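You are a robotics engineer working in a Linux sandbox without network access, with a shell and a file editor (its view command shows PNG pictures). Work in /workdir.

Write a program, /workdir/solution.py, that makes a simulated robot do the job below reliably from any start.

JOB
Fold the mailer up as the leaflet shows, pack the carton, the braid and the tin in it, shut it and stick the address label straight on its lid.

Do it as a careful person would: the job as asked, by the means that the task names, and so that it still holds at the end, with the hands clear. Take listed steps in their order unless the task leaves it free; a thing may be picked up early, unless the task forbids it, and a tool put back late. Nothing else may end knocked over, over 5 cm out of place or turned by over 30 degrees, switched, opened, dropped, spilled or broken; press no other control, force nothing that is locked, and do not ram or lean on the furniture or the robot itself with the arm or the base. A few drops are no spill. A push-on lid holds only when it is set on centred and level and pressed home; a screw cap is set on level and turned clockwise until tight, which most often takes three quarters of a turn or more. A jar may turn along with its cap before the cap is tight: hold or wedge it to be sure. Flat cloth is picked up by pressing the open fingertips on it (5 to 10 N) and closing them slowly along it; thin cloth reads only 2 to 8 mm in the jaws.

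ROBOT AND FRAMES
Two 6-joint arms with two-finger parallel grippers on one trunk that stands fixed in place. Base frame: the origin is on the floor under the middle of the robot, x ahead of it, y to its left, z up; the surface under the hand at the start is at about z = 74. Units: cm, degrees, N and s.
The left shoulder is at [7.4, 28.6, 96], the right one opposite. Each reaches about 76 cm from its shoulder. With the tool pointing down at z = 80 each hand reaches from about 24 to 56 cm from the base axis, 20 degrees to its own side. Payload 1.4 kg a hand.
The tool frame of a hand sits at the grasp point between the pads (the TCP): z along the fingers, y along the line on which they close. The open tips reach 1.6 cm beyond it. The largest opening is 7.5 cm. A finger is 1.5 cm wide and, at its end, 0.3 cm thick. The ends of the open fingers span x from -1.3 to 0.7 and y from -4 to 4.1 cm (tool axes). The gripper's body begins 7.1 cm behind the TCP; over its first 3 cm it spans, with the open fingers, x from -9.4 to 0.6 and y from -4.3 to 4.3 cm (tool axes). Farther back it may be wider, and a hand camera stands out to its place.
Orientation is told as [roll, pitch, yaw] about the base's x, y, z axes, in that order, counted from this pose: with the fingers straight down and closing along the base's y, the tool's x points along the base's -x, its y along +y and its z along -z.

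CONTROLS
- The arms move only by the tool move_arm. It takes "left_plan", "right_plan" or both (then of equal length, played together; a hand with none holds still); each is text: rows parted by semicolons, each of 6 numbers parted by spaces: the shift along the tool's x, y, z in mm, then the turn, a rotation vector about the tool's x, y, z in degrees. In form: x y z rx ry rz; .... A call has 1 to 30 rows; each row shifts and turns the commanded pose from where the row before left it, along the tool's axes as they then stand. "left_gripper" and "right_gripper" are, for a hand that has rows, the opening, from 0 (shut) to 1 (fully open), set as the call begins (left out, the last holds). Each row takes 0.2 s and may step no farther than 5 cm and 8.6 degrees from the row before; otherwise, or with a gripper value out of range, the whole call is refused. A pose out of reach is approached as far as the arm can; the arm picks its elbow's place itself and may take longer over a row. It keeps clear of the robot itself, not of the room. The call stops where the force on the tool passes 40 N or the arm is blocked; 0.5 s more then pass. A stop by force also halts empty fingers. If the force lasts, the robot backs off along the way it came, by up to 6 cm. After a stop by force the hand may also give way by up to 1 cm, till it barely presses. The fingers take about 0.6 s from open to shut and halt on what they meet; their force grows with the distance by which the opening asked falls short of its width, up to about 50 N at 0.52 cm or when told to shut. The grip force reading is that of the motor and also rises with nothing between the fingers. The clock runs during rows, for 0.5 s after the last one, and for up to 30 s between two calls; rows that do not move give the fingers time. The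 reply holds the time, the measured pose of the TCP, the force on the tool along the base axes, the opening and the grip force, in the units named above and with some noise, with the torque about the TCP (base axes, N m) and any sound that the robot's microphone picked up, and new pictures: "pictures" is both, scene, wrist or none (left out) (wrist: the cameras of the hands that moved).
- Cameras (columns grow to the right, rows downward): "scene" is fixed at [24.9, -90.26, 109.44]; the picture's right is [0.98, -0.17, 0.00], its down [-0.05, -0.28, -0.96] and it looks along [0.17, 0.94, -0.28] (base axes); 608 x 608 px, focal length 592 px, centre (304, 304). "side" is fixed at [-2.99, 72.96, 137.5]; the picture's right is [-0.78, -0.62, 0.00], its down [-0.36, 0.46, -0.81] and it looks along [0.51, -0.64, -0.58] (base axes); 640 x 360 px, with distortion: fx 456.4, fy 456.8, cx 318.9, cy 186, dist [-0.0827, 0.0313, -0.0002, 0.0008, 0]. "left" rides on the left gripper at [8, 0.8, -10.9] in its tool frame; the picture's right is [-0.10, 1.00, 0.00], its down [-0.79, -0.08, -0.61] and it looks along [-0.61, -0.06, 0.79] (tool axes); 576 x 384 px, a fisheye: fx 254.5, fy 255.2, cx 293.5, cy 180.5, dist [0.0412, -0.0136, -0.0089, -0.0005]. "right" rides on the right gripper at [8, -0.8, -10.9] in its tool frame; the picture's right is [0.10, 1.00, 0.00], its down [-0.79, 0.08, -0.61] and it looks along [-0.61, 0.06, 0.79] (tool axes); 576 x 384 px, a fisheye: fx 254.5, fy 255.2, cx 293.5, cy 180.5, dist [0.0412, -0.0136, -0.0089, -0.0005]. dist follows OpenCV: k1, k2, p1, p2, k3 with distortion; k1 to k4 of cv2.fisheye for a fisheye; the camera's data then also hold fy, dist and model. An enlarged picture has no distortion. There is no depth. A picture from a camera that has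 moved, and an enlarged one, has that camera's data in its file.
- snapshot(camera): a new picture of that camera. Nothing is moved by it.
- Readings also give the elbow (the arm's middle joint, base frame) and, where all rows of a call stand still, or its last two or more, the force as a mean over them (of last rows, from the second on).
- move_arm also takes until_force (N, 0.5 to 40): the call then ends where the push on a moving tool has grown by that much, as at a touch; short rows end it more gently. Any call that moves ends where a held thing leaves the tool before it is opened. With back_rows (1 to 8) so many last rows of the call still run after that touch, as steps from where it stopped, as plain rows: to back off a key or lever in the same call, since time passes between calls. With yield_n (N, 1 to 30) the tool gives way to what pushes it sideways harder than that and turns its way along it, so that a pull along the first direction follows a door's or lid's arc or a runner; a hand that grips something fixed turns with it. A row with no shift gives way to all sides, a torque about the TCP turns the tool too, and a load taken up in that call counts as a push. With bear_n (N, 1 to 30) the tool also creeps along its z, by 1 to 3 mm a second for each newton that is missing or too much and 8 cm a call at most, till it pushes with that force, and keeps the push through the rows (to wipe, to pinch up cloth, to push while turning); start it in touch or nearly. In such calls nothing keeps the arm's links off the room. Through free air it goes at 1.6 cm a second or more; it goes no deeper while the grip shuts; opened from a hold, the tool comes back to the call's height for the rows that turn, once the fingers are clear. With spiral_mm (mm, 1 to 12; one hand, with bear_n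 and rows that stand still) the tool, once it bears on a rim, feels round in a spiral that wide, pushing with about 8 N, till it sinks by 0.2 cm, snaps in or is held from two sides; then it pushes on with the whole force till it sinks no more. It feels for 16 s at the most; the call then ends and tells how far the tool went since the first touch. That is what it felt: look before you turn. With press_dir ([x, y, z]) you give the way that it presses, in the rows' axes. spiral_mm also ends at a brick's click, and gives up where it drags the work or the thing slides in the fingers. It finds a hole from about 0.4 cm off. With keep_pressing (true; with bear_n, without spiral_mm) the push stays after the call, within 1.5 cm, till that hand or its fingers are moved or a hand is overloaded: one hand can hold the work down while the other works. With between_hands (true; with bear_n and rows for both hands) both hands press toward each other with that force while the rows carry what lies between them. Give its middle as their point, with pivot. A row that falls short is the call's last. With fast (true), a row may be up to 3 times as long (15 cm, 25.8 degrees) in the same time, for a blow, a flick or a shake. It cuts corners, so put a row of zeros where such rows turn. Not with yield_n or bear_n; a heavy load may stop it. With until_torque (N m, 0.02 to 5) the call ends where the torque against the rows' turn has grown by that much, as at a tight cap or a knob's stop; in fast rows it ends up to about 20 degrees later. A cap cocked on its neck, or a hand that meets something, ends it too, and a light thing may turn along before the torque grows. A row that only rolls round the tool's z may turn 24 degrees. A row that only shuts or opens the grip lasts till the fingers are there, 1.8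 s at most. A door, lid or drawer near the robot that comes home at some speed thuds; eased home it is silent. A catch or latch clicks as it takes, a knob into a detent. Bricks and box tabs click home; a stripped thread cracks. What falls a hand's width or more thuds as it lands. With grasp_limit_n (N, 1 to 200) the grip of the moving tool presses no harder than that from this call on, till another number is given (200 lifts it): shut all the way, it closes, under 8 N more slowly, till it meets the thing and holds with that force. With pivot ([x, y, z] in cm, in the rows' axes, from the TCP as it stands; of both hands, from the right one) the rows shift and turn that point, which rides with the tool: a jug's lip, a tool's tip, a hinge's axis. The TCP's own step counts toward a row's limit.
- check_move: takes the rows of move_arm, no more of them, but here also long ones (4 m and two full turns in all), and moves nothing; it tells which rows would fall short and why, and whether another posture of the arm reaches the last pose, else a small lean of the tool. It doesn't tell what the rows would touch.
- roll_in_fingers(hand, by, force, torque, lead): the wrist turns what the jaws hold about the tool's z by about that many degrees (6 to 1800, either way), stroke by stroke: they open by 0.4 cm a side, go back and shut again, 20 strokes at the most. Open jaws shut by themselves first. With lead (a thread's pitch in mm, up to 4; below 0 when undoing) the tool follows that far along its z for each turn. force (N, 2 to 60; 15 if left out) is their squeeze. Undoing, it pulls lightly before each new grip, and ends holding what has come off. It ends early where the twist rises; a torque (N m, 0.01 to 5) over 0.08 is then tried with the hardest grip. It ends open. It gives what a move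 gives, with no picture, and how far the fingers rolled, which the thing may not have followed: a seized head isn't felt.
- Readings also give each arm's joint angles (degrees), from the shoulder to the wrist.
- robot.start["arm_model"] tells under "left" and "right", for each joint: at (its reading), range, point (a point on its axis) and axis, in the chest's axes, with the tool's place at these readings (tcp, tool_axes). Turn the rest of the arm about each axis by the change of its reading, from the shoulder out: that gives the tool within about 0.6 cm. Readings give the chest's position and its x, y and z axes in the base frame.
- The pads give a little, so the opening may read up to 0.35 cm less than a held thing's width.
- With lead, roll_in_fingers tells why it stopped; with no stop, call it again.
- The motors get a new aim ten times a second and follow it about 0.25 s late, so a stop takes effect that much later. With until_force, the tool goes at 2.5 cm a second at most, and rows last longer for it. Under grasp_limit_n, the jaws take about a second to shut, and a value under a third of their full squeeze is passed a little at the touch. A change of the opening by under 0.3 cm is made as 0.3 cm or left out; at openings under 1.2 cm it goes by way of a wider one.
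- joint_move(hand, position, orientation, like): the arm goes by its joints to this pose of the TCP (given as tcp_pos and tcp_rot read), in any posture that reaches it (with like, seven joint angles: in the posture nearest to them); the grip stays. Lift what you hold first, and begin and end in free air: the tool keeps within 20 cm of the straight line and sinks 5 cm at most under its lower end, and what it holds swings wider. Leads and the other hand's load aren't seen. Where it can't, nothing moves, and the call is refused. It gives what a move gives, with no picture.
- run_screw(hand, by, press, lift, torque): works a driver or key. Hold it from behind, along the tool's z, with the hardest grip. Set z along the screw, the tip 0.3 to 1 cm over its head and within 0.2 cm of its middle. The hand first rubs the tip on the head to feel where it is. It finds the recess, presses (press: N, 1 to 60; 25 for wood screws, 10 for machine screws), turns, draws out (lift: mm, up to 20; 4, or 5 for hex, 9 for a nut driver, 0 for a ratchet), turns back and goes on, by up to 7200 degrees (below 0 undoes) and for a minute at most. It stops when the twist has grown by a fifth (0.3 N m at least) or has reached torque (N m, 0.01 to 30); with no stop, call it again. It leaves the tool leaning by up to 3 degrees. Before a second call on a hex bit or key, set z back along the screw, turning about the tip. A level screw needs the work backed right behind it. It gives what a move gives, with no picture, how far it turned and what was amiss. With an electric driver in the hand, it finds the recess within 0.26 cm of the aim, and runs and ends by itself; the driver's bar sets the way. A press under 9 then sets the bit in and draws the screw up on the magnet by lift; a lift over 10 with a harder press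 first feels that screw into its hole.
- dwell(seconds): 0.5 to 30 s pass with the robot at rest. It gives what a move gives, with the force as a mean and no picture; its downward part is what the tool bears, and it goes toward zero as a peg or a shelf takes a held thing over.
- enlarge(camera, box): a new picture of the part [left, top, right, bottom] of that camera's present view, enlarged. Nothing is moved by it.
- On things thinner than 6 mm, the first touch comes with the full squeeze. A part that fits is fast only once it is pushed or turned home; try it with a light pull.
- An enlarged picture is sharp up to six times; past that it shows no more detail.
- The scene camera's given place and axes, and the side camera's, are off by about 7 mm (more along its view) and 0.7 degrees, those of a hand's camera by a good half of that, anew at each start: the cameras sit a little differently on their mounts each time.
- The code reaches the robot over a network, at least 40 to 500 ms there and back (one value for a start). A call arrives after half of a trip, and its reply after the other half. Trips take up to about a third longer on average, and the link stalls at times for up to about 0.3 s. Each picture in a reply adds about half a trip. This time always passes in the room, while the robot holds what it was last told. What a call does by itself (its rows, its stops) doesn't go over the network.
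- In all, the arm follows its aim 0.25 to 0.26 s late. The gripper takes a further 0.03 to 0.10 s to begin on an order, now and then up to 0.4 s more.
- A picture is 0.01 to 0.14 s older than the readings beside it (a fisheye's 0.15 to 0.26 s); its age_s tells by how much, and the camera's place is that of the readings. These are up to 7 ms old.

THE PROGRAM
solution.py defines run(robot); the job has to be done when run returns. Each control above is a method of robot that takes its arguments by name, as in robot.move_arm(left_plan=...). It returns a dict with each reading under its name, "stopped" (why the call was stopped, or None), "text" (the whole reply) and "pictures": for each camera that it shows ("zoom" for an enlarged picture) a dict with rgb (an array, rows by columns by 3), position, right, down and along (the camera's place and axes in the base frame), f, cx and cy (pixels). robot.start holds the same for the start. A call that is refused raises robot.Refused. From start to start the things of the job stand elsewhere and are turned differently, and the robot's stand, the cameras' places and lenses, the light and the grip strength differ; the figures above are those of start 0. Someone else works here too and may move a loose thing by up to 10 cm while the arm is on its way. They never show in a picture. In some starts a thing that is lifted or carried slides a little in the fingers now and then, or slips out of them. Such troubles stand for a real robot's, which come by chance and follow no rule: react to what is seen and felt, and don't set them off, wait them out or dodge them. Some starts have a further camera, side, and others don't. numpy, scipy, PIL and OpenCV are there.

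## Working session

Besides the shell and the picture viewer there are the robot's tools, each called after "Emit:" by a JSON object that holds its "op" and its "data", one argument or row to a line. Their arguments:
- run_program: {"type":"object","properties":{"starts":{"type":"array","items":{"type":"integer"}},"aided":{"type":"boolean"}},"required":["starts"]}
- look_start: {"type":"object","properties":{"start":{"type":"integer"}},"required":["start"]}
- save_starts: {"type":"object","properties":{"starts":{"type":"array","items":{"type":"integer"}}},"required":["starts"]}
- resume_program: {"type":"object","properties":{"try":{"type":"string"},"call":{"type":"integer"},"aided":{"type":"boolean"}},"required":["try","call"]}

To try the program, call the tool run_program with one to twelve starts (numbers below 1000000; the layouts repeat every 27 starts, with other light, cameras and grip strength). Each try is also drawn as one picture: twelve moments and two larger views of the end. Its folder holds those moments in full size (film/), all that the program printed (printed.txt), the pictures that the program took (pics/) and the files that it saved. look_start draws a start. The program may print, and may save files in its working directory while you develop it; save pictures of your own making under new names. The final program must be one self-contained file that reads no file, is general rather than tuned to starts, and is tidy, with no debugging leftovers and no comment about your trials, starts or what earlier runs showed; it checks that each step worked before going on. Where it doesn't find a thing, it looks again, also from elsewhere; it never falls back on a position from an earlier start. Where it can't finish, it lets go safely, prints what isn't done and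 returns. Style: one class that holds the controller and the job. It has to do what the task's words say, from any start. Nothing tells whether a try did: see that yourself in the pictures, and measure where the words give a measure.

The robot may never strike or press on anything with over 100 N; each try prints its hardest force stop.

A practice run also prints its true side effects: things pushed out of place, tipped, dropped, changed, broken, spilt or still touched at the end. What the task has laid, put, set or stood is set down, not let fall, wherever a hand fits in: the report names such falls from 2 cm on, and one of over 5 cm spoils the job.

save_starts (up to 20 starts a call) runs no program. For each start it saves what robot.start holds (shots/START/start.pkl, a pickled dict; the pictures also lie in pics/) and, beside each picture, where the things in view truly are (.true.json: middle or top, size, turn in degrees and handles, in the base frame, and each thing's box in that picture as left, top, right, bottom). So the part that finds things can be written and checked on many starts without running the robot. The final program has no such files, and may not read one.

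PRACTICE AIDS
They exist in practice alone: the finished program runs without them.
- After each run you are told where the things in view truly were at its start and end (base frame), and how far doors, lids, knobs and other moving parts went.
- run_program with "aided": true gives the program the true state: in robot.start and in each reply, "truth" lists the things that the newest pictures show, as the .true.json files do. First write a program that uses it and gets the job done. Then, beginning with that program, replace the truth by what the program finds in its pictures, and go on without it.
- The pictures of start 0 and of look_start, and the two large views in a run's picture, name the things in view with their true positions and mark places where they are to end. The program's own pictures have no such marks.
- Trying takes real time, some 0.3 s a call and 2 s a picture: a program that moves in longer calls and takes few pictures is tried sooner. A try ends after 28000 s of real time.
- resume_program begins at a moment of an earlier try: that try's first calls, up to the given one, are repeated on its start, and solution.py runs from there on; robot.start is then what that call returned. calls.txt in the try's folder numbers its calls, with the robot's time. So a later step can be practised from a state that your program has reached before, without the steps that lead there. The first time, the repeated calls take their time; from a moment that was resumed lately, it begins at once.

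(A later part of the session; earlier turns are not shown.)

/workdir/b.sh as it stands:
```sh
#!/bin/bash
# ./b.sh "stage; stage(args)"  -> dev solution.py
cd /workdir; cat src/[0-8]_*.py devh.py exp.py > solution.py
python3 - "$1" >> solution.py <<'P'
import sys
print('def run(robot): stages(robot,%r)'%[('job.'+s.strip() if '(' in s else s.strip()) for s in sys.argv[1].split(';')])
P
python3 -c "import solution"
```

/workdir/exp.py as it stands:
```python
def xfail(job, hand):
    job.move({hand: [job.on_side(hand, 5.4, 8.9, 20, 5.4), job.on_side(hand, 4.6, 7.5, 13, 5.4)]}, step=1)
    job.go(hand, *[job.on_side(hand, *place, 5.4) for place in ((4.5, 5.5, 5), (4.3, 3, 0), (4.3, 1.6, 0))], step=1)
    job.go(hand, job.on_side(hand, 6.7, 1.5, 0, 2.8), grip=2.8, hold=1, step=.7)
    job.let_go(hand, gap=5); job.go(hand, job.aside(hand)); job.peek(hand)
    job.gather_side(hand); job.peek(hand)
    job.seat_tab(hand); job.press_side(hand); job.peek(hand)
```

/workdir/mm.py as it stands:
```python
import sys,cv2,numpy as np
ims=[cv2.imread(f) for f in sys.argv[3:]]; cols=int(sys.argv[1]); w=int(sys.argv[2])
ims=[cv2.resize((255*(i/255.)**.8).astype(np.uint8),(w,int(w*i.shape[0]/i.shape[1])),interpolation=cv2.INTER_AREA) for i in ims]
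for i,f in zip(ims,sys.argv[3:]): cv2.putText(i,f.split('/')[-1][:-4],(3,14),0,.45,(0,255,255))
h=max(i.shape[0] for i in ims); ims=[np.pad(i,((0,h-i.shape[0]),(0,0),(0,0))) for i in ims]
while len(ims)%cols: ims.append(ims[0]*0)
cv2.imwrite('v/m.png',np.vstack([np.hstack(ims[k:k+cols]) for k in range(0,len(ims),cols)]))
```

Emit:
{"op": "resume_program", "data": {
  "try": "077_start27",
  "call": 167,
  "aided": true
}}

```text
start 27: the program ran to its end; ended at 352 s after 39 calls; force stops 0; side effects: parcel left back ear is still touched; picture: runs/080_start27/film.png
truly, at the start (base frame, cm): mailer middle [38.9, 1.0, 74.1], turned -22.0 degrees; carton middle [37.7, -37.2, 75.2], turned -42.0 degrees; mailer inside top [39.0, 1.4, 74.3], turned -22.0 degrees; braid middle [43.5, -31.4, 75.2], turned -49.0 degrees; tin middle [49.3, -25.4, 75.2], turned -37.0 degrees; address label middle [40.3, 43.1, 81.5], turned -97.0 degrees; mailer left back ear middle [31.6, 13.2, 74.1], turned to 0.0 degrees (shut 90.0, open 0.0); mailer left outer wall middle [26.8, 5.8, 74.1], turned to -0.0 degrees (shut 90.0, open 0.0); mailer left wall top middle [23.1, 7.3, 74.1], turned to -0.0 degrees (shut 90.0, open 0.0); mailer back wall middle [42.1, 9.2, 74.1], turned to -0.0 degrees (shut 90.0, open 0.0); mailer left lid wing middle [35.1, 21.2, 74.1], turned to 0.0 degrees (shut 90.0, open 0.0); mailer left inner wall middle [19.5, 8.7, 74.1], turned to -0.0 degrees (shut 90.0, open 0.0); order tray middle [43.5, -31.4, 74.6], turned -45.0 degrees; mailer left front ear middle [25.2, -2.8, 74.1], turned to -0.0 degrees (shut 90.0, open 0.0); mailer lid middle [45.3, 17.3, 74.1], turned to -0.0 degrees (shut 90.0, open 0.0); mailer front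 wall middle [35.6, -7.1, 74.1], turned to 0.0 degrees (shut 90.0, open 0.0)
truly, at the end (base frame, cm): mailer middle [39.0, 7.4, 74.3], turned -87.0 degrees; carton middle [37.7, -37.2, 75.2], turned -42.0 degrees; mailer inside top [39.4, 7.4, 74.4], turned -87.0 degrees; braid middle [43.5, -31.4, 75.2], turned -49.0 degrees; tin middle [49.3, -25.4, 75.2], turned -37.0 degrees; address label middle [40.3, 43.1, 81.5], turned -97.0 degrees; mailer left back ear middle [41.7, 16.5, 77.8], turned to 90.9 degrees (shut 90.0, open 0.0); mailer left front ear middle [35.7, 16.1, 77.9], turned to 94.5 degrees (shut 90.0, open 0.0); mailer left outer wall middle [38.4, 20.4, 74.3], turned to 0.3 degrees (shut 90.0, open 0.0); mailer right wall top middle [39.6, -1.6, 81.6], turned to 86.9 degrees (shut 90.0, open 0.0); mailer left lid wing middle [44.7, 18.6, 86.3], turned to 0.2 degrees (shut 90.0, open 0.0); mailer right lid wing middle [45.7, -3.2, 86.3], turned to 0.1 degrees (shut 90.0, open 0.0); mailer left wall top middle [38.2, 24.4, 74.3], turned to 0.0 degrees (shut 90.0, open 0.0); mailer back wall middle [44.4, 7.7, 77.8], turned to 86.2 degrees (shut 90.0, open 0.0); mailer right front ear middle [36.5, -1.7, 77.9], turned to 89.4 degrees (shut 90.0, open 0.0); mailer right outer wall middle [39.5, -1.9, 77.9], turned to 89.6 degrees (shut 90.0, open 0.0)
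truly, parts that move: mailer left back ear turns from 90 (shut) to 0 (open) degrees: 0 at the start, 0 to 92 on the way, 90.9 at the end; mailer left outer wall turns from 90 (shut) to 0 (open) degrees: -0 at the start, -0 to 0.4 on the way, 0.3 at the end; mailer left wall top turns from 90 (shut) to 0 (open) degrees: -0 at the start, -0 to -0 on the way, 0 at the end; mailer back wall turns from 90 (shut) to 0 (open) degrees: -0 at the start, -0 to 86.2 on the way, 86.2 at the end; mailer left lid wing turns from 90 (shut) to 0 (open) degrees: 0 at the start, 0 to 0.2 on the way, 0.2 at the end; mailer left inner wall turns from 90 (shut) to 0 (open) degrees: -0 at the start, -0 to -0 on the way, -0 at the end; mailer left front ear turns from 90 (shut) to 0 (open) degrees: -0 at the start, -0 to 94.5 on the way, 94.5 at the end; mailer lid turns from 90 (shut) to 0 (open) degrees: -0 at the start, -0 to -0 on the way, 0 at the end
```

```bash
cd /workdir && cut -c1-170 $(ls -d runs/* | tail -1)/log.txt | tail -42
```

```text
168 r t 294.9 aim [7.23 0.4  6.89] err [0.05 0.27 0.21] rot [ 0.9  0.5 -0.2] F [ 5. -3.  2.] g 5.4 0.0  
169 r t 296.9 aim [7.  0.4 1.6] err [-0.27  0.31  0.29] rot [ 0.5  1.1 -0.3] F [ 0. -1.  4.] g 5.4 0.6  
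170 r t 298.1 aim [8.1 0.4 1.5] err [0.02 0.3  0.03] rot [ 0.6  0.3 -0.6] F [-3.  2. -1.] g 2.81 2.1  
171 r t 298.9 aim [8.1 0.4 1.5] err [0.02 0.3  0.02] rot [ 0.6  0.4 -0.5] F [-3.  2. -1.] g 2.81 2.3  
172 r t 301.1 aim [ 8.1 -1.1 10. ] err [ 0.21  0.05 -0.13] rot [-0.2 -0.2  0.3] F [ 0.  1. -2.] g 5.02 0.0  
173 r t 302.2 aim [14. -3. 16.] err [ 0.06  0.16 -0.07] rot [ 0.1  0.2 -0.2] F [ 1. -2. -2.] g 5.02 0.1  
   T 174 bw=84.4 fw=86.8 lbe=91.6 lfe=94.5 riw=36.2 rwt=52.3 [[39.0, 7.4, 74.1], -87.0, 0]
175 r t 304.8 aim [19.65  0.4   6.35] err [0.15 0.16 0.12] rot [ 0.3 -0.1  0.2] F [ 0. -0.  2.] g 7.5 0.0  
176 r t 307.1 aim [7.05 0.4  6.55] err [ 0.32  0.07 -0.05] rot [ 0.4 -0.4 -0.2] F [ 3. -3.  2.] g 7.5 0.0  
176 l t 307.1 aim [-7.92  3.14  3.67] err [-0.13 -0.02 -0.29] rot [ 0.6 -0.3  1.1] F [-3. -0. 12.] g 0.21 50.2  
177 r t 308.7 aim [7.31 0.4  6.95] err [ 0.27  0.06 -0.21] rot [-0.4 -0.2 -0.6] F [ 2. -1. -1.] g 5.42 0.3  
   T 178 lbe=92.0 lfe=94.5 rbe=89.8 rfe=89.8 riw=38.9 row=86.4 rwt=57.8 [[39.0, 7.4, 74.1], -88.0, 0]
179 r t 310.6 aim [7.23 0.4  6.89] err [0.16 0.14 0.  ] rot [-0.3  0.5 -0.2] F [ 4. -2.  0.] g 5.4 0.6  
179 l t 310.6 aim [-7.92  3.14  3.67] err [-0.34 -0.08 -0.37] rot [0.5 0.2 1.1] F [-1. -3. 13.] g 0.21 49.5  
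180 r t 312.6 aim [7.  0.4 1.6] err [-0.09  0.25  0.16] rot [-0.1  0.9 -0.3] F [-0. -1.  2.] g 5.42 0.4  
   T 181 bw=84.6 fw=86.8 lbe=91.7 lfe=94.5 rbe=89.2 rfe=89.8 riw=59.9 row=88.2 rwt=84.7 [[39.0, 7.4, 74.1], -88.0, 0]
183 r t 315.4 aim [8.1 0.4 1.5] err [-0.11  0.24  0.15] rot [ 0.5  0.1 -0.5] F [-2.  3.  3.] g 2.69 3.5  
184 r t 317.2 aim [8.8 0.4 1.5] err [0.01 0.26 0.12] rot [ 0.5 -0.1 -0.6] F [-2.  2.  3.] g 0.86 32.0  
   T 185 bw=84.7 lbe=91.3 lfe=94.5 rbe=89.6 rfe=89.6 riw=110.7 row=90.1 rwt=69.4 [[39.0, 7.4, 74.1], -88.0, 0]
186 r t 318.9 aim [9.2  1.76 2.64] err [-0.   -0.31 -0.24] rot [-1.3  0.   0.1] F [-4.  3. -1.] g 1.95 0.6  
187 r t 319.7 aim [9.2  1.76 2.24] err [-0.05 -0.22  0.01] rot [-1.   0.2  0.1] F [-0. -2.  5.] g 1.97 0.1  
188 r t 320.7 aim [9.2  1.76 1.94] err [-0.03 -0.15  0.28] rot [-0.5  0.2  0.2] F [ 0. -3. 12.] g 1.99 1.2  
189 r t 322.0 aim [9.2  1.76 2.36] err [-0.04 -0.21 -0.27] rot [-0.1  0.6  0.3] F [ 0. -1. 21.] g 1.97 0.4  
== press r 18 up 0.72 felt 21 in 3
190 r t 329.2 aim [9.2  1.76 2.36] err [-0.16 -0.23 -0.34] rot [-0.6  0.6  1.1] F [ 6. -4. 21.] g 1.3 8.3  
   T 191 bw=84.7 lbe=91.1 lfe=94.5 rbe=90.8 rfe=90.9 riw=110.0 row=90.4 rwt=68.9 [[39.0, 7.4, 74.1], -87.0, 0]
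192 r t 330.5 aim [9.2  1.76 2.46] err [-0.29 -0.2  -0.32] rot [-0.1  0.8  0.7] F [ 0. -2. 17.] g 1.99 0.1  
193 r t 332.9 aim [9.2  1.76 2.36] err [-0.17 -0.14 -0.39] rot [-0.1  0.7  0.5] F [-1.  0. 15.] g 0.92 11.5  click
   T 194 bw=84.8 lbe=91.1 lfe=94.5 rbe=89.5 rfe=89.5 riw=97.4 row=89.9 rwt=83.0 [[39.0, 7.4, 74.1], -87.0, 0]
195 r t 334.2 aim [9.2  1.76 2.46] err [-0.44 -0.18 -0.45] rot [0.2 1.6 0.3] F [-4.  1. 10.] g 1.99 0.0  
196 r t 335.6 aim [9.2  1.76 2.46] err [-0.14 -0.14 -0.19] rot [-0.4  0.6 -0.1] F [-2.  1. -3.] g 2.02 0.0  
197 r t 337.8 aim [ 9.2   0.26 10.96] err [ 0.01 -0.14 -0.21] rot [-0.7 -0.1  0.3] F [-2.  3. -2.] g 3.02 0.0  
198 r t 341.4 aim [8.8  0.   8.81] err [-0.01 -0.04  0.3 ] rot [ 0.1 -0.1  0.2] F [ 0. -1.  1.] g 0.0 38.4  
199 r t 342.3 aim [8.8  0.   7.91] err [-0.02  0.05  0.12] rot [ 0.1 -0.1  0. ] F [ 1. -2.  2.] g 0.0 38.1  
200 r t 343.1 aim [8.8  0.   7.61] err [0.03 0.04 0.16] rot [ 0.1 -0.1  0. ] F [-0. -1.  1.] g 0.0 39.1  
201 r t 343.9 aim [8.8  0.   7.31] err [ 0.09 -0.05  0.26] rot [-0.1 -0.2  0.1] F [-4.  2.  6.] g 0.0 38.0  
202 r t 345.5 aim [8.8  0.   7.48] err [ 0.24 -0.39 -0.43] rot [-0.5 -0.5  0. ] F [-3. -2. 25.] g 0.0 38.2  
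== press r 22 up -0.13 felt 25 in 4
   T 203 lbe=90.9 lfe=94.5 rbe=89.4 rfe=89.4 riw=92.7 row=89.6 rwt=86.7 [[39.0, 7.4, 74.1], -87.0, 0]
204 r t 350.6 aim [13.  -1.5 13. ] err [ 0.03 -0.   -0.15] rot [-0.4 -0.   0.1] F [-2.  3.  0.] g 0.0 38.3  
   T 205 bw=86.2 lbe=90.9 lfe=94.5 rfe=89.4 row=89.6 rwt=86.9 [[39.0, 7.4, 74.3], -87.0, 1]
== end at call 206 real 151
```

```bash
cd /workdir && : > exp.py && ./b.sh "$(cat stages1.txt)"
```

```text
(no output)
```

Emit:
{"op": "run_program", "data": {
  "starts": [55,37],
  "aided": true
}}

```text
start 55: the program ran to its end; ended at 669 s after 360 calls; force stops 0; side effects: none; picture: runs/081_start55/film.png
truly, at the start (base frame, cm): mailer middle [45.6, -3.5, 74.1], turned -109.0 degrees; carton middle [58.6, -35.9, 75.2], turned 93.0 degrees; mailer inside top [46.0, -3.6, 74.3], turned -109.0 degrees; braid middle [50.4, -36.0, 75.2], turned 86.0 degrees; tin middle [42.1, -36.0, 75.2], turned 98.0 degrees; address label middle [49.9, 39.5, 81.5], turned -106.0 degrees; mailer front wall middle [37.3, -0.7, 74.1], turned to 0.0 degrees (shut 90.0, open 0.0); mailer left front ear middle [41.1, 9.9, 74.1], turned to -0.0 degrees (shut 90.0, open 0.0); mailer right front ear middle [33.8, -11.4, 74.1], turned to -0.0 degrees (shut 90.0, open 0.0); mailer left outer wall middle [49.8, 8.8, 74.1], turned to -0.0 degrees (shut 90.0, open 0.0); mailer left wall top middle [51.1, 12.6, 74.1], turned to 0.0 degrees (shut 90.0, open 0.0); mailer right outer wall middle [41.5, -15.8, 74.1], turned to -0.0 degrees (shut 90.0, open 0.0); mailer left inner wall middle [52.3, 16.3, 74.1], turned to 0.0 degrees (shut 90.0, open 0.0); mailer right wall top middle [40.2, -19.6, 74.1], turned to 0.0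 degrees (shut 90.0, open 0.0); mailer back wall middle [54.0, -6.3, 74.1], turned to -0.0 degrees (shut 90.0, open 0.0); mailer left back ear middle [57.5, 4.4, 74.1], turned to 0.0 degrees (shut 90.0, open 0.0)
truly, at the end (base frame, cm): mailer middle [34.5, 0.5, 74.1], turned -99.0 degrees; carton middle [35.8, 3.1, 75.1], turned 171.0 degrees; mailer inside top [34.9, 0.4, 74.3], turned -99.0 degrees; braid middle [34.7, -2.9, 75.1], turned 171.0 degrees; tin middle [35.8, 2.9, 76.7], turned 59.0 degrees; address label middle [49.9, 39.5, 81.5], turned -106.0 degrees; mailer tuck flap middle [28.2, 1.5, 86.5], turned to 44.9 degrees (shut 90.0, open 0.0); mailer lid middle [35.4, 0.3, 84.3], turned to 54.4 degrees (shut 90.0, open 0.0); mailer right lid wing middle [32.8, -7.0, 82.1], turned to 102.8 degrees (shut 90.0, open 0.0); mailer right wall top middle [33.1, -8.5, 81.5], turned to 88.0 degrees (shut 90.0, open 0.0); mailer left lid wing middle [35.3, 8.0, 82.1], turned to 103.1 degrees (shut 90.0, open 0.0); mailer left wall top middle [36.0, 9.4, 81.5], turned to 86.3 degrees (shut 90.0, open 0.0); mailer front wall middle [29.5, 1.3, 77.8], turned to 90.9 degrees (shut 90.0, open 0.0); mailer back wall middle [39.6, -0.4, 77.8], turned to 91.0 degrees (shut 90.0, open 0.0); mailer right inner wall middle [33.2, -8.1, 77.9], turned to 91.4 degrees (shut 90.0, open 0.0); mailer right front ear middle [30.3, -8.0, 77.6], turned to 89.5 degrees (shut 90.0, open 0.0)
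truly, parts that move: mailer front wall turns from 90 (shut) to 0 (open) degrees: 0 at the start, -0.1 to 145.5 on the way, 90.9 at the end; mailer left front ear turns from 90 (shut) to 0 (open) degrees: -0 at the start, -24.7 to 172 on the way, 89.5 at the end; mailer right front ear turns from 90 (shut) to 0 (open) degrees: -0 at the start, -24.7 to 172 on the way, 89.5 at the end; mailer left outer wall turns from 90 (shut) to 0 (open) degrees: -0 at the start, -0 to 90.4 on the way, 89.6 at the end; mailer left wall top turns from 90 (shut) to 0 (open) degrees: 0 at the start, 0 to 99 on the way, 86.3 at the end; mailer right outer wall turns from 90 (shut) to 0 (open) degrees: -0 at the start, -0 to 90.4 on the way, 89.6 at the end; mailer left inner wall turns from 90 (shut) to 0 (open) degrees: 0 at the start, 0 to 110.4 on the way, 93.1 at the end; mailer right wall top turns from 90 (shut) to 0 (open) degrees: 0 at the start, 0 to 98.8 on the way, 88 at the end

start 37: the program ran to its end; ended at 702 s after 389 calls; force stops 0; side effects: parcel lid is still touched; picture: runs/081_start37/film.png
truly, at the start (base frame, cm): mailer middle [45.7, 12.0, 74.1], turned -77.0 degrees; carton middle [45.9, -23.8, 75.2], turned -96.0 degrees; mailer inside top [46.1, 12.1, 74.3], turned -77.0 degrees; braid middle [54.0, -25.1, 75.2], turned -103.0 degrees; tin middle [62.2, -26.5, 75.2], turned -91.0 degrees; address label middle [49.6, 46.2, 81.5], turned -121.0 degrees; mailer left inner wall middle [40.9, 32.3, 74.1], turned to 0.0 degrees (shut 90.0, open 0.0); mailer left wall top middle [41.8, 28.6, 74.1], turned to 0.0 degrees (shut 90.0, open 0.0); label feeder middle [53.1, 44.1, 77.7], turned -121.0 degrees; mailer left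 front ear middle [34.7, 21.0, 74.1], turned to -0.0 degrees (shut 90.0, open 0.0); mailer left outer wall middle [42.7, 24.7, 74.1], turned to -0.0 degrees (shut 90.0, open 0.0); mailer left back ear middle [51.5, 25.0, 74.1], turned to 0.0 degrees (shut 90.0, open 0.0); order tray middle [54.0, -25.1, 74.6], turned -99.0 degrees; mailer front wall middle [37.2, 10.0, 74.1], turned to 0.0 degrees (shut 90.0, open 0.0); mailer left lid wing middle [60.1, 26.6, 74.1], turned to 0.0 degrees (shut 90.0, open 0.0)
truly, at the end (base frame, cm): mailer middle [37.1, -14.1, 77.2], turned -86.0 degrees; carton middle [37.9, -11.3, 77.8], turned -173.0 degrees; mailer inside top [37.5, -14.0, 77.5], turned -86.0 degrees; braid middle [37.9, -17.1, 79.1], turned -173.0 degrees; tin middle [37.9, -10.9, 79.4], turned -103.0 degrees; address label middle [49.6, 46.2, 81.5], turned -121.0 degrees; mailer lid middle [37.3, -11.3, 88.9], turned to 28.3 degrees (shut 90.0, open 0.0); mailer tuck flap middle [30.8, -10.9, 92.2], turned to 57.4 degrees (shut 90.0, open 0.0); mailer left lid wing middle [34.9, -4.4, 85.4], turned to 103.1 degrees (shut 90.0, open 0.0); mailer right lid wing middle [35.9, -19.2, 88.9], turned to 102.9 degrees (shut 90.0, open 0.0); mailer back wall middle [41.4, -12.7, 81.7], turned to 90.8 degrees (shut 90.0, open 0.0); mailer left wall top middle [35.0, -3.7, 82.1], turned to 87.5 degrees (shut 90.0, open 0.0); mailer right wall top middle [36.3, -21.2, 86.3], turned to 89.4 degrees (shut 90.0, open 0.0); mailer left back ear middle [38.6, -4.2, 79.0], turned to 89.5 degrees (shut 90.0, open 0.0); mailer right back ear middle [39.8, -21.7, 83.2], turned to 89.5 degrees (shut 90.0, open 0.0); mailer left inner wall middle [35.8, -4.9, 78.8], turned to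 91.9 degrees (shut 90.0, open 0.0)
truly, parts that move: mailer left inner wall turns from 90 (shut) to 0 (open) degrees: 0 at the start, 0 to 110.2 on the way, 91.9 at the end; mailer left wall top turns from 90 (shut) to 0 (open) degrees: 0 at the start, 0 to 98.2 on the way, 87.5 at the end; mailer left front ear turns from 90 (shut) to 0 (open) degrees: -0 at the start, -26.5 to 172 on the way, 89.4 at the end; mailer left outer wall turns from 90 (shut) to 0 (open) degrees: -0 at the start, -0 to 90.4 on the way, 89.6 at the end; mailer left back ear turns from 90 (shut) to 0 (open) degrees: 0 at the start, 0 to 172 on the way, 89.5 at the end; mailer front wall turns from 90 (shut) to 0 (open) degrees: 0 at the start, -8 to 146.1 on the way, 83.7 at the end; mailer left lid wing turns from 90 (shut) to 0 (open) degrees: 0 at the start, 0 to 172 on the way, 103.1 at the end; mailer right inner wall turns from 90 (shut) to 0 (open) degrees: 0 at the start, 0 to 110.2 on the way, 88 at the end
```

```bash
cd /workdir && python3 sm.py 2
```

```text
# 081_start37 look_around@0:edge 31 square_up@11:(39 9.5 -90 0) back_ear_r@31:91/90 back_ear_l@47:78/90,AGREE0.73,78/90,AGREE0.80,79/90,AGREE0.81 stand_front@63:AGREE0.79,146,87 front_ear_l@120:92/94 front_ear_r@133:96/94 raise_back@146:32,68,85,85 roll_r@168 lock_r@178:98,70,69,77,click,89 change_hands@207:(38.5 0 -90 0),AGREE0.84 roll_l@216:TILT3 lock_l@226:98,70,69,71,click,87 set_box_aside@256 pack@264:c6,c8,c7,IN(-3.5 1.0 1 0.9),b8,b9,b8,IN(2.5 1.8 3 0.8),t9,t9,t7,t9,t9,t6,t9,t9,t6,t9,t9,t7,IN(-3.7 1.3 0.9) wings@352 shut_lid@371:TILT3,TILT3,tuck110/98,TILT17,TILT17,AGREE0.00,AGREE0.48,ERR Trouble('the mailer does not look as it should') shut_lid:1585 look:873 find_mailer:868,TILT17 END 389 real 1188
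  off [-1.1 -0.5 -0.6] back_ear_l(0.6 -0.1 1.3) back_ear_l(0.6 -0.1 1.3) roll_l(-0.1 -0.6 -0.4) shut_lid(5.4 16.5 -8.1) shut_lid(-0.7 3.3 -0.7)
# 081_start55 look_around@0:edge 33 square_up@11:(39 0 -90 0) back_ear_r@38:85/92 back_ear_l@54:86/92 stand_front@70:146,87 front_ear_l@96:95/94 front_ear_r@109:95/96 raise_back@122:34,69,86,87 roll_r@144 lock_r@154:99,70,79,click,87 change_hands@180:(38.5 0 -90 0) roll_l@189 lock_l@199:99,70,click,81,86 set_box_aside@223 pack@231:c8,c9,c8,IN(-3.3 0.2 2 0.9),b8,b9,b9,IN(2.8 0.4 1 0.8),t9,t9,t6,IN(-3.4 0.3 0.9) wings@292 shut_lid@311:tuck60/56,TILT3,TILT3,tuck110/97,AGREE0.75,lid55/52,AGREE0.80,lid55/54,AGREE0.81,lid55/54,ERR Trouble('the lid would not stay shut') shut_lid:1590 END 360 real 1138
  off [-0.2  0.8  1.3]
```

```bash
cd /workdir; awk '/== crease_wings/,0' runs/081_start55/log.txt | cut -c1-200 | sed 's/lbe=.*rwt=/../' | head -75
```

```text
== crease_wings from call 292 real 890
   T 293 lfe=89.5 low=89.6 lwt=86.6 rbe=89.5 rfe=89.5 riw=91.1 row=89.6 rwt=88.3 [[41.5, -0.8, 74.1], -92.0, 0]
   T 294 lfe=89.5 low=89.6 lwt=86.6 rbe=89.5 rfe=89.5 riw=91.1 row=89.6 rwt=88.3 [[41.5, -0.8, 74.1], -92.0, 0]
== loc 0 [ 41.39   0.05 -90.41] {'lid': 0}
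== agree 0.92
295 l t 554.2 aim [-9.5   5.28 18.11] err [-0.01  0.02  0.04] rot [0.2 0.3 0.3] F [ 1. -6.  0.] g 5.12 0.1  
296 l t 555.8 aim [-6.1   5.25 13.61] err [0.02 0.03 0.19] rot [ 0.2 -0.2 -0.2] F [-0. -3.  1.] g 5.12 0.1  
297 l t 557.9 aim [-6.1   5.25 13.61] err [ 0.04 -0.06  0.22] rot [-0.1 -0.1 -0. ] F [-2. -0.  2.] g 0.2 59.9  
298 l t 559.1 aim [-6.1   5.25 13.61] err [-0.07 -0.06  0.04] rot [-0.2 -0.1  0.2] F [-1.  0.  8.] g 0.2 59.9  
299 r t 562.7 aim [11.99  1.03 17.69] err [-0.13  0.01  0.13] rot [-0.4 -0.4  0.2] F [-2. -5.  0.] g 5.4 0.1  
300 r t 565.0 aim [11.63  9.61 13.18] err [-0.26 -0.1   0.2 ] rot [-0.5 -0.5  0.3] F [1. 2. 0.] g 5.4 0.0  
301 r t 570.0 aim [ 5.5   5.31 13.21] err [-0.13 -0.46  0.12] rot [-1.2  0.1  0.6] F [ 2. -6.  1.] g 5.4 0.5  
302 r t 571.7 aim [ 5.5   5.25 13.61] err [-0.11 -0.31 -0.16] rot [-0.3 -0.2  0.9] F [ 0. -0.  0.] g 0.53 59.0  
   T 303 ..88.3 [[41.5, -0.8, 74.2], -92.0, 0]
304 l t 573.2 aim [-6.1   5.25 13.61] err [ 0.06 -0.13  0.22] rot [-0.2 -0.7 -0.1] F [-2.  4.  2.] g 0.22 60.2  
305 l t 575.3 aim [-10.     5.28  18.11] err [-0.03 -0.02 -0.27] rot [-0.3  0.2  0.2] F [ 2. -3. -1.] g 4.0 0.0  
306 l t 577.2 aim [-11.63   9.61  13.18] err [-0.04  0.04  0.05] rot [-0.1  0.3 -0.1] F [-0. -3.  1.] g 5.52 0.0  
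307 l t 582.2 aim [-5.5   5.31 13.21] err [-0.1  -0.35  0.01] rot [-0.7  0.2 -0.1] F [-2. -5.  1.] g 5.52 0.4  
308 l t 583.9 aim [-5.5   5.25 13.61] err [-0.13 -0.11 -0.18] rot [-0.2  0.  -0. ] F [-2.  2. -0.] g 0.53 59.7  
   T 309 ..88.3 [[41.7, -0.8, 74.2], -92.0, 1]
310 r t 586.8 aim [12.17  4.33 13.22] err [-0.15 -0.1   0.12] rot [-0.1 -0.4  0.4] F [-1. -5.  0.] g 5.52 0.1  
== shut_lid from call 311 real 979
312 l t 593.0 aim [-5.5   0.64 11.6 ] err [-0.21 -0.04 -0.24] rot [-0.5  0.2  0.5] F [0. 0. 8.] g 0.5 60.1  
312 r t 593.0 aim [13.43 -5.64 20.85] err [-0.11  0.06  0.23] rot [-0.2  0.4  0.8] F [-1.  2.  1.] g 0.0 43.6  
313 r t 595.6 aim [ 0.43 -5.3  18.22] err [-0.06 -0.24  0.18] rot [-0.6 -0.   1.1] F [-3.  4.  1.] g 0.0 43.0  
314 r t 599.2 aim [ 0.43 -3.79  9.97] err [0.47 0.04 0.15] rot [-0.4 -1.3 -0.9] F [ 3. -8.  1.] g 0.0 42.7  
314 l t 599.2 aim [-5.5   0.64 11.6 ] err [-0.13 -0.43 -0.42] rot [ 0.2  0.5 -0.3] F [0. 5. 3.] g 0.5 60.0  
315 r t 601.3 aim [ 0.43 -4.05  8.07] err [ 0.05 -0.06  0.63] rot [-0.7 -0.5 -0. ] F [ 3. -8. 10.] g 0.0 43.0  
315 l t 601.3 aim [-5.5  -0.13 10.56] err [-0.27  0.17  0.5 ] rot [-1.4 -1.8  1.8] F [-3.  3. 13.] g 0.56 59.5  
316 r t 603.7 aim [ 5. -6. 16.] err [-0.17 -0.2   0.21] rot [-0.4  0.4  0.5] F [ 2. -4. -1.] g 0.0 43.1  
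316 l t 603.7 aim [-5.5  -0.13 10.56] err [-0.31  0.1  -0.19] rot [-0.6 -0.   1. ] F [-1. -2.  6.] g 0.5 60.0  
   T 317 bw=90.9 fw=89.4 lbe=89.5 lfe=89.5 liw=93.0 llW=172.0 low=89.6 lwt=86.5 l=58.8 tf=55.9 [[42.6, -0.3, 74.1], -81.0, 0]
   T 318 bw=90.9 fw=89.4 lbe=89.5 lfe=89.5 liw=93.0 llW=172.0 low=89.6 lwt=86.5 l=58.8 tf=55.9 [[42.6, -0.3, 74.1], -81.0, 0]
== tuck 60
319 l t 606.0 aim [-5.5   0.64 11.6 ] err [-0.18 -0.08 -0.15] rot [0.3 0.2 0.5] F [-1. -1.  0.] g 0.5 59.9  
320 r t 607.9 aim [ 0.43 -5.3  18.22] err [-0.04 -0.19  0.14] rot [-0.4  0.   0.9] F [-2.  4.  1.] g 0.0 43.3  
321 r t 611.5 aim [ 0.43 -3.79  9.97] err [0.29 0.73 0.49] rot [ 1.6 -1.  -0.7] F [ 1. -6.  1.] g 0.0 42.9  
321 l t 611.5 aim [-5.5   0.64 11.6 ] err [-0.1  -0.31 -0.34] rot [-0.4  0.1  0.2] F [-2.  1.  4.] g 0.5 60.1  
322 r t 613.6 aim [ 0.43 -4.05  8.07] err [0.   0.22 0.72] rot [-0.  -0.2  0.2] F [ 2. -6.  7.] g 0.0 43.2  
322 l t 613.6 aim [-5.5  -0.13 10.56] err [-0.13 -0.03  0.53] rot [-1.6 -1.7  1.5] F [-3.  4. 13.] g 0.53 59.9  
323 r t 616.0 aim [ 5. -6. 16.] err [-0.21 -0.22  0.28] rot [-0.3  0.5  0.6] F [ 3. -4. -1.] g 0.0 43.4  
323 l t 616.0 aim [-5.5  -0.13 10.56] err [-0.13  0.13  0.45] rot [-0.4 -1.5  1. ] F [-3. -1. 11.] g 0.53 59.5  
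   T 324 bw=86.8 fw=83.3 lbe=89.4 lfe=89.4 liw=93.0 llW=172.0 low=89.6 lwt=86.4 l=57.7 tf=96.8 [[42.5, -0.6, 74.4], -81.0, 3]
   T 325 bw=86.8 fw=83.3 lbe=89.4 lfe=89.4 liw=93.0 llW=172.0 low=89.6 lwt=86.4 l=57.7 tf=96.8 [[42.5, -0.6, 74.4], -81.0, 3]
== tuck 110
326 r t 618.0 aim [ 0.43 -1.05 13.92] err [ 0.06 -0.27  0.21] rot [-0.8 -0.3  0.2] F [ 2. -3.  1.] g 0.0 43.1  
327 r t 619.5 aim [ 0.43 -2.22 11.95] err [-0.65  0.9   0.9 ] rot [2.7 1.7 0.7] F [-1.  4.  7.] g 0.0 43.1  
328 l t 621.9 aim [-10.5   -0.13  10.56] err [-0.09  0.04  0.04] rot [-0.1 -0.3  0.4] F [ 1.  1. -4.] g 2.21 0.0  
329 l t 625.0 aim [-15.  -3.  16.] err [0.03 0.05 0.06] rot [ 0.1 -0.2 -0.2] F [-2. -5. -2.] g 2.21 0.1  
330 r t 627.4 aim [ 0.43 -3.24  8.9 ] err [ 0.14 -0.41 -0.06] rot [-0.9 -0.8  0.7] F [-0.  1.  5.] g 0.0 42.7  
331 r t 628.4 aim [ 0.43 -3.32  8.47] err [-0.03 -0.1   0.33] rot [-0.2 -0.1  0.6] F [ 3. -4.  3.] g 0.0 43.5  
332 r t 629.3 aim [ 0.43 -3.31  8.17] err [-0.12 -0.11  0.43] rot [-0.1 -0.   0.8] F [ 1. -1.  4.] g 0.0 42.9  
333 r t 630.2 aim [ 0.43 -3.31  7.87] err [-0.21 -0.09  0.49] rot [-0.1  0.1  0.7] F [ 2. -2.  6.] g 0.0 43.1  
334 r t 632.0 aim [ 0.43 -3.31  8.06] err [ 0.08 -0.36 -0.29] rot [-0.1 -0.1  0.7] F [ 4. -3. 22.] g 0.0 42.6  
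== press r 20 up 0.19 felt 22 in 4
335 r t 635.2 aim [12. -3. 16.] err [-0.22 -0.2   0.26] rot [-0.2  0.4  0.5] F [ 1. -4.  0.] g 7.5 0.0  
   T 336 llW=103.1 lwt=86.4 l=52.3 rbe=89.5 rfe=89.5 riw=91.3 rlW=102.9 row=89.6 rwt=88.1 tf=47.1 [[38.3, -0.7, 74.1], -93.0, 0]
   T 337 llW=103.1 lwt=86.4 l=52.3 rbe=89.5 rfe=89.5 riw=91.3 rlW=102.9 row=89.6 rwt=88.1 tf=47.1 [[38.3, -0.7, 74.1], -93.0, 0]
== loc 0 [ 38.09   0.11 -91.5 ] {}
== agree 0.75
== lid 55
338 r t 637.7 aim [ 0.43 -1.05 13.92] err [-0.12 -0.33  0.08] rot [-0.4 -0.2  0.9] F [-4.  4.  0.] g 0.0 44.4  
339 r t 640.9 aim [ 0.43 -3.24  8.9 ] err [ 0.36 -0.78 -0.31] rot [-1.8 -1.1  0.7] F [-0.  2.  3.] g 0.0 44.3  
340 r t 641.8 aim [ 0.43 -3.32  8.47] err [-0.11 -0.28  0.34] rot [-0.4  0.1  0.8] F [0. 0. 3.] g 0.0 44.7  
341 r t 642.8 aim [ 0.43 -3.31  8.17] err [-0.14 -0.25  0.43] rot [-0.2  0.2  0.8] F [1. 1. 2.] g 0.0 44.6  
342 r t 643.7 aim [ 0.43 -3.31  7.87] err [-0.19 -0.22  0.53] rot [-0.2  0.2  0.7] F [ 1. -3.  6.] g 0.0 44.3  
343 r t 644.6 aim [ 0.43 -3.31  7.57] err [-0.28 -0.12  0.73] rot [0.1 0.6 0.8] F [ 2. -2.  8.] g 0.0 43.8  
344 r t 646.6 aim [ 0.43 -3.31  7.84] err [ 0.3  -0.55 -0.51] rot [-0.5 -0.3  0.6] F [ 3. -2. 21.] g 0.0 44.0  
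345 r t 647.5 aim [ 0.43 -3.31  7.66] err [ 0.3  -0.6  -0.46] rot [-0.5 -0.3  0.6] F [ 4. -3. 25.] g 0.0 43.6  
== press r 25 up -0.21 felt 26 in 6
346 r t 650.9 aim [12. -3. 16.] err [-0.2  -0.12  0.25] rot [-0.3  0.3  0.4] F [ 3. -4. -2.] g 7.5 0.1  
   T 347 llW=103.1 lwt=86.3 l=54.1 rbe=89.5 rfe=89.5 riw=91.4 rlW=102.9 row=89.6 rwt=88.1 tf=46.8 [[36.3, -0.5, 74.1], -98.0, 0]
   T 348 llW=103.1 lwt=86.3 l=54.1 rbe=89.5 rfe=89.5 riw=91.4 rlW=102.9 row=89.6 rwt=88.1 tf=46.8 [[36.3, -0.5, 74.1], -98.0, 0]
== loc 0 [ 36.01   0.37 -96.65] {}
== agree 0.80
```

```bash
cd /workdir && ls runs/081_start55/pics/*.png | tail -16 | tr '\n' ' '; python3 mm.py 3 420 $(ls runs/081_start55/pics/*zoom.png) $(ls runs/081_start37/pics/*zoom.png)
```

```text
runs/081_start55/pics/332_right.png runs/081_start55/pics/335_left.png runs/081_start55/pics/336_right.png runs/081_start55/pics/346_right.png runs/081_start55/pics/353_left.png runs/081_start55/pics/361_zoom.png runs/081_start55/pics/362_right.png runs/081_start55/pics/369_zoom.png runs/081_start55/pics/370_right.png runs/081_start55/pics/381_left.png runs/081_start55/pics/382_right.png runs/081_start55/pics/393_left.png runs/081_start55/pics/394_right.png runs/081_start55/pics/403_left.png runs/081_start55/pics/404_right.png runs/081_start55/pics/406_zoom.png 
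```

View /workdir/v/m.png

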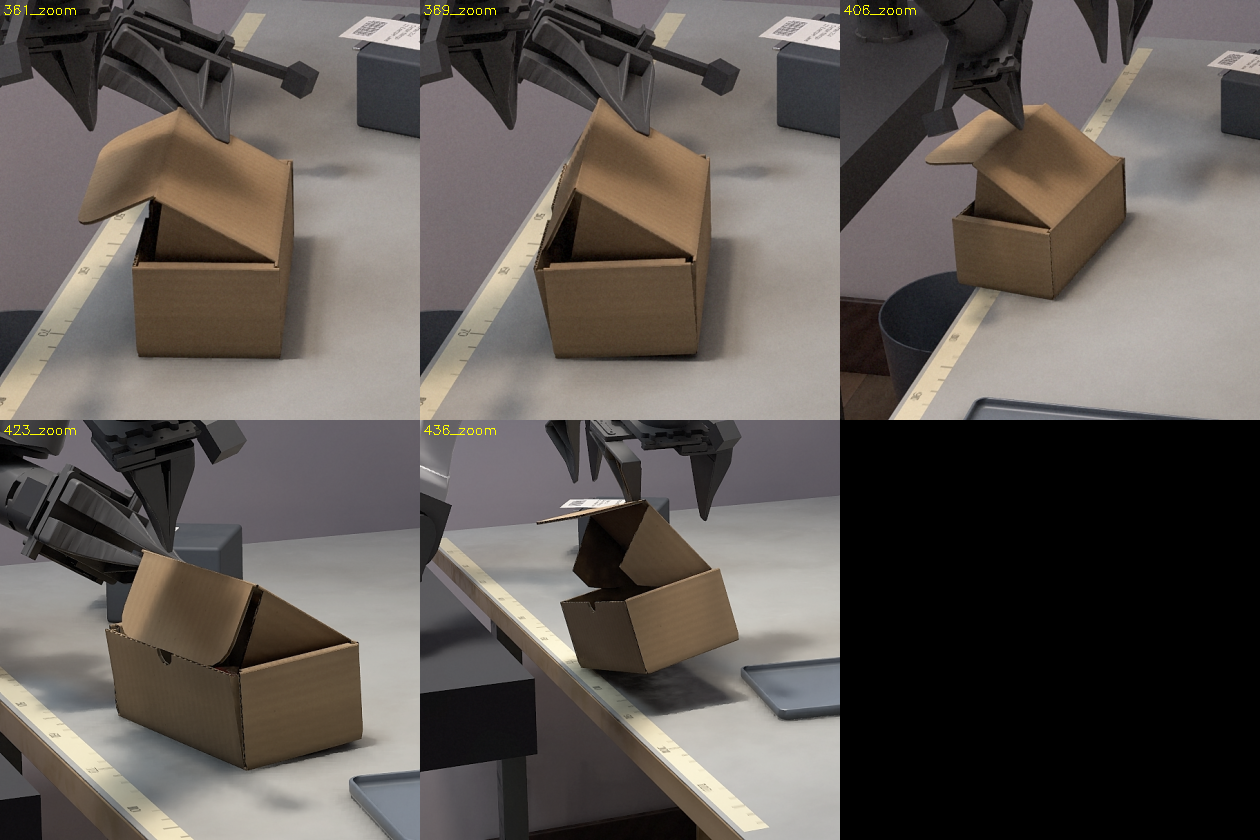

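```bash
cd /workdir && awk '/== shut_lid/,0' runs/081_start37/log.txt | cut -c1-170 | sed 's/lbe=.*lwt=/../' | head -30; echo; awk '/== good tin/,/== crease_wings/' runs/081_start37/log.txt | grep -v "^   T" | cut -c1-150 | head -24
```

```text
== shut_lid from call 371 real 1115
372 l t 674.5 aim [-5.5   0.64 11.6 ] err [ 0.02 -0.19 -0.26] rot [-0.9  0.6  0.7] F [0. 1. 5.] g 0.5 50.8  
372 r t 674.5 aim [13.43 -5.64 20.85] err [ 0.08 -0.11 -0.02] rot [-0.2  0.3  0.5] F [0. 3. 0.] g 0.0 34.4  
373 r t 676.9 aim [ 0.43 -5.3  18.22] err [ 0.21 -0.27 -0.1 ] rot [0.1 0.  0.5] F [-3.  4.  1.] g 0.0 34.2  
374 r t 680.3 aim [ 0.43 -3.79  9.97] err [0.75 0.   0.05] rot [ 0.1 -1.8 -1.3] F [ 1. -4.  4.] g 0.0 34.4  
374 l t 680.3 aim [-5.5   0.64 11.6 ] err [ 0.13 -0.6  -0.41] rot [-0.3  0.7 -0.2] F [-3.  2.  3.] g 0.5 51.4  
375 r t 682.3 aim [ 0.43 -4.05  8.07] err [0.42 0.12 0.51] rot [ 0.  -0.7 -0.6] F [ 4. -9.  8.] g 0.0 34.7  
375 l t 682.3 aim [-5.5  -0.13 10.56] err [-0.02 -0.01  0.49] rot [-1.5 -1.7  1.9] F [-3.  2. 14.] g 0.54 51.3  
376 r t 684.6 aim [ 5. -6. 16.] err [-0.01 -0.37  0.06] rot [-0.   0.5  0.1] F [ 3. -5. -2.] g 0.0 34.7  
376 l t 684.6 aim [-5.5  -0.13 10.56] err [-0.    0.01  0.47] rot [-0.7 -1.   0.8] F [-2. -0.  4.] g 0.52 51.2  
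   T 377 bw=86.7 fw=84.4 ..87.6 l=57.5 tf=97.7 [[44.2, 2.3, 74.4], -77.0, 3]
   T 378 bw=86.7 fw=84.4 ..87.6 l=57.5 tf=97.7 [[44.2, 2.3, 74.4], -77.0, 3]
== tuck 110
379 r t 686.1 aim [ 0.43 -1.05 13.92] err [-0.06 -0.26  0.17] rot [-0.2 -0.3  0. ] F [ 4. -6. -0.] g 0.0 34.9  
380 r t 687.5 aim [ 0.43 -2.22 11.95] err [-0.63  0.88  0.76] rot [3.1 2.2 0.2] F [0. 5. 7.] g 0.0 34.8  
381 l t 689.7 aim [-10.5   -0.13  10.56] err [0.17 0.   0.01] rot [ 0.  -0.1  0.3] F [ 1.  1. -4.] g 2.2 0.1  
382 l t 692.8 aim [-15.  -3.  16.] err [ 0.23 -0.07  0.08] rot [ 0.3 -0.1 -0.3] F [-1. -3. -2.] g 2.2 0.1  
383 r t 695.0 aim [ 0.43 -3.24  8.9 ] err [-1.49  3.04  2.57] rot [9.  4.2 0.3] F [ 2.  3. 13.] g 0.0 34.5  
384 r t 695.8 aim [ 0.43 -3.32  8.47] err [-1.58  3.27  2.96] rot [9.4 4.5 0.4] F [3. 1. 9.] g 0.0 34.7  
385 r t 697.4 aim [ 0.43 -3.32  8.77] err [-1.39  3.06  1.88] rot [9.7 4.4 0.9] F [-1.  5. 19.] g 0.0 34.2  
== press r 20 up 0.90 felt 19 in 2
386 r t 700.4 aim [12. -3. 16.] err [-0.19 -0.36  0.02] rot [-0.4  0.6  0.2] F [ 2. -6. -2.] g 7.5 0.0  
   T 387 bw=90.8 ..87.5 l=28.3 rbe=89.5 rlW=102.9 rwt=89.4 tf=57.4 [[37.1, -14.1, 77.2], -86.0, 17]
   T 388 bw=90.8 ..87.5 l=28.3 rbe=89.5 rlW=102.9 rwt=89.4 tf=57.4 [[37.1, -14.1, 77.2], -86.0, 17]
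== loc 0 [ 41.31   1.92 -94.65] {}
== agree 0.00
== loc 0 [ 35.26 -11.28 -87.29] {}
== agree 0.48
ERR Trouble('the mailer does not look as it should') shut_lid:1585 look:873 find_mailer:868
   T 389 bw=90.8 ..87.5 l=28.3 rbe=89.5 rlW=102.9 rwt=89.4 tf=57.4 [[37.1, -14.1, 77.2], -86.0, 17]

== good tin [ 61.15 -27.15   0.  ] 0.91
307 r t 548.8 aim [29.05 19.48  8.1 ] err [-0.07 -0.18  0.18] rot [-0.6 -0.1 -0.2] F [ 1. -0.  2.] g 7.06 0.1  
== good tin [ 60.45 -27.15   0.  ] 0.89
309 r t 550.2 aim [29.05 18.78  4.3 ] err [-0.01 -0.15  0.22] rot [-0.4 -0.  -0.2] F [-0.  1.  1.] g 7.06 0.0  
== good tin [ 60.05 -27.2    0.  ] 0.66
311 r t 552.2 aim [29.11 18.39  1.1 ] err [ 0.01 -0.11  0.13] rot [-0.4 -0.  -0.2] F [-0. -0.  2.] g 7.06 0.1  
312 r t 559.0 aim [29.11 18.39  1.1 ] err [-0.04 -0.11 -0.07] rot [-0.1 -0.   0.2] F [-0.  3.  0.] g 0.0 39.4  
313 r t 561.4 aim [29.11 18.39  8.1 ] err [-0.13 -0.09 -0.29] rot [-0.3 -0.1  0.3] F [ 1.  0. -3.] g 7.48 0.1  
314 r t 563.0 aim [26.17  7.12 19.  ] err [ 0.02 -0.18  0.18] rot [0.  0.5 0.5] F [ 0. -8. -3.] g 7.48 0.1  
== good tin [ 62.9 -26.7   0. ] 0.88
316 r t 565.9 aim [28.6  21.23  8.1 ] err [ 0.06 -0.21  0.1 ] rot [-0.2 -0.2  0. ] F [-1. -5.  1.] g 6.88 0.1  
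== good tin [ 62.7 -26.8   0. ] 0.86
318 r t 567.3 aim [28.7  21.03  4.3 ] err [ 0.07 -0.12  0.04] rot [-0.2 -0.2 -0. ] F [-1.  1.  2.] g 6.88 0.0  
== good tin [ 62.35 -26.85   0.  ] 0.62
320 r t 569.4 aim [28.75 20.69  1.1 ] err [-0.02 -0.08  0.1 ] rot [-0.2 -0.2  0. ] F [1. 1. 1.] g 6.88 0.0  
321 r t 576.2 aim [28.75 20.69  1.1 ] err [-0.1   0.08  0.1 ] rot [ 0.2 -0.   0.3] F [-0.  4.  2.] g 0.0 20.1  
322 r t 578.4 aim [28.75 20.69  8.1 ] err [-0.04 -0.11 -0.39] rot [-0.3 -0.   0.3] F [-0.  1. -3.] g 7.5 0.1  
323 r t 580.2 aim [26.17  7.12 19.  ] err [ 0.01 -0.04 -0.02] rot [-0.2  0.2  0.7] F [-1.  8.  1.] g 7.5 0.1  
== good tin [ 65.55 -26.3    0.  ] 0.88
325 r t 583.3 aim [28.19 23.88  8.1 ] err [ 0.12 -0.33  0.11] rot [-0.5 -0.2 -0.1] F [-0. -5.  1.] g 6.9 0.0  
== good tin [ 64.85 -26.5    0.  ] 0.86
327 r t 584.7 aim [28.39 23.18  4.3 ] err [ 0.02 -0.08  0.07] rot [-0.4 -0.1 -0.1] F [-2.  1.  2.] g 6.9 0.1  
== good tin [ 64.55 -26.45   0.  ] 0.61
329 r t 586.8 aim [28.35 22.88  1.1 ] err [ 0.07 -0.2   0.11] rot [-0.3 -0.1 -0.1] F [-0. -0.  2.] g 6.9 0.1  
```

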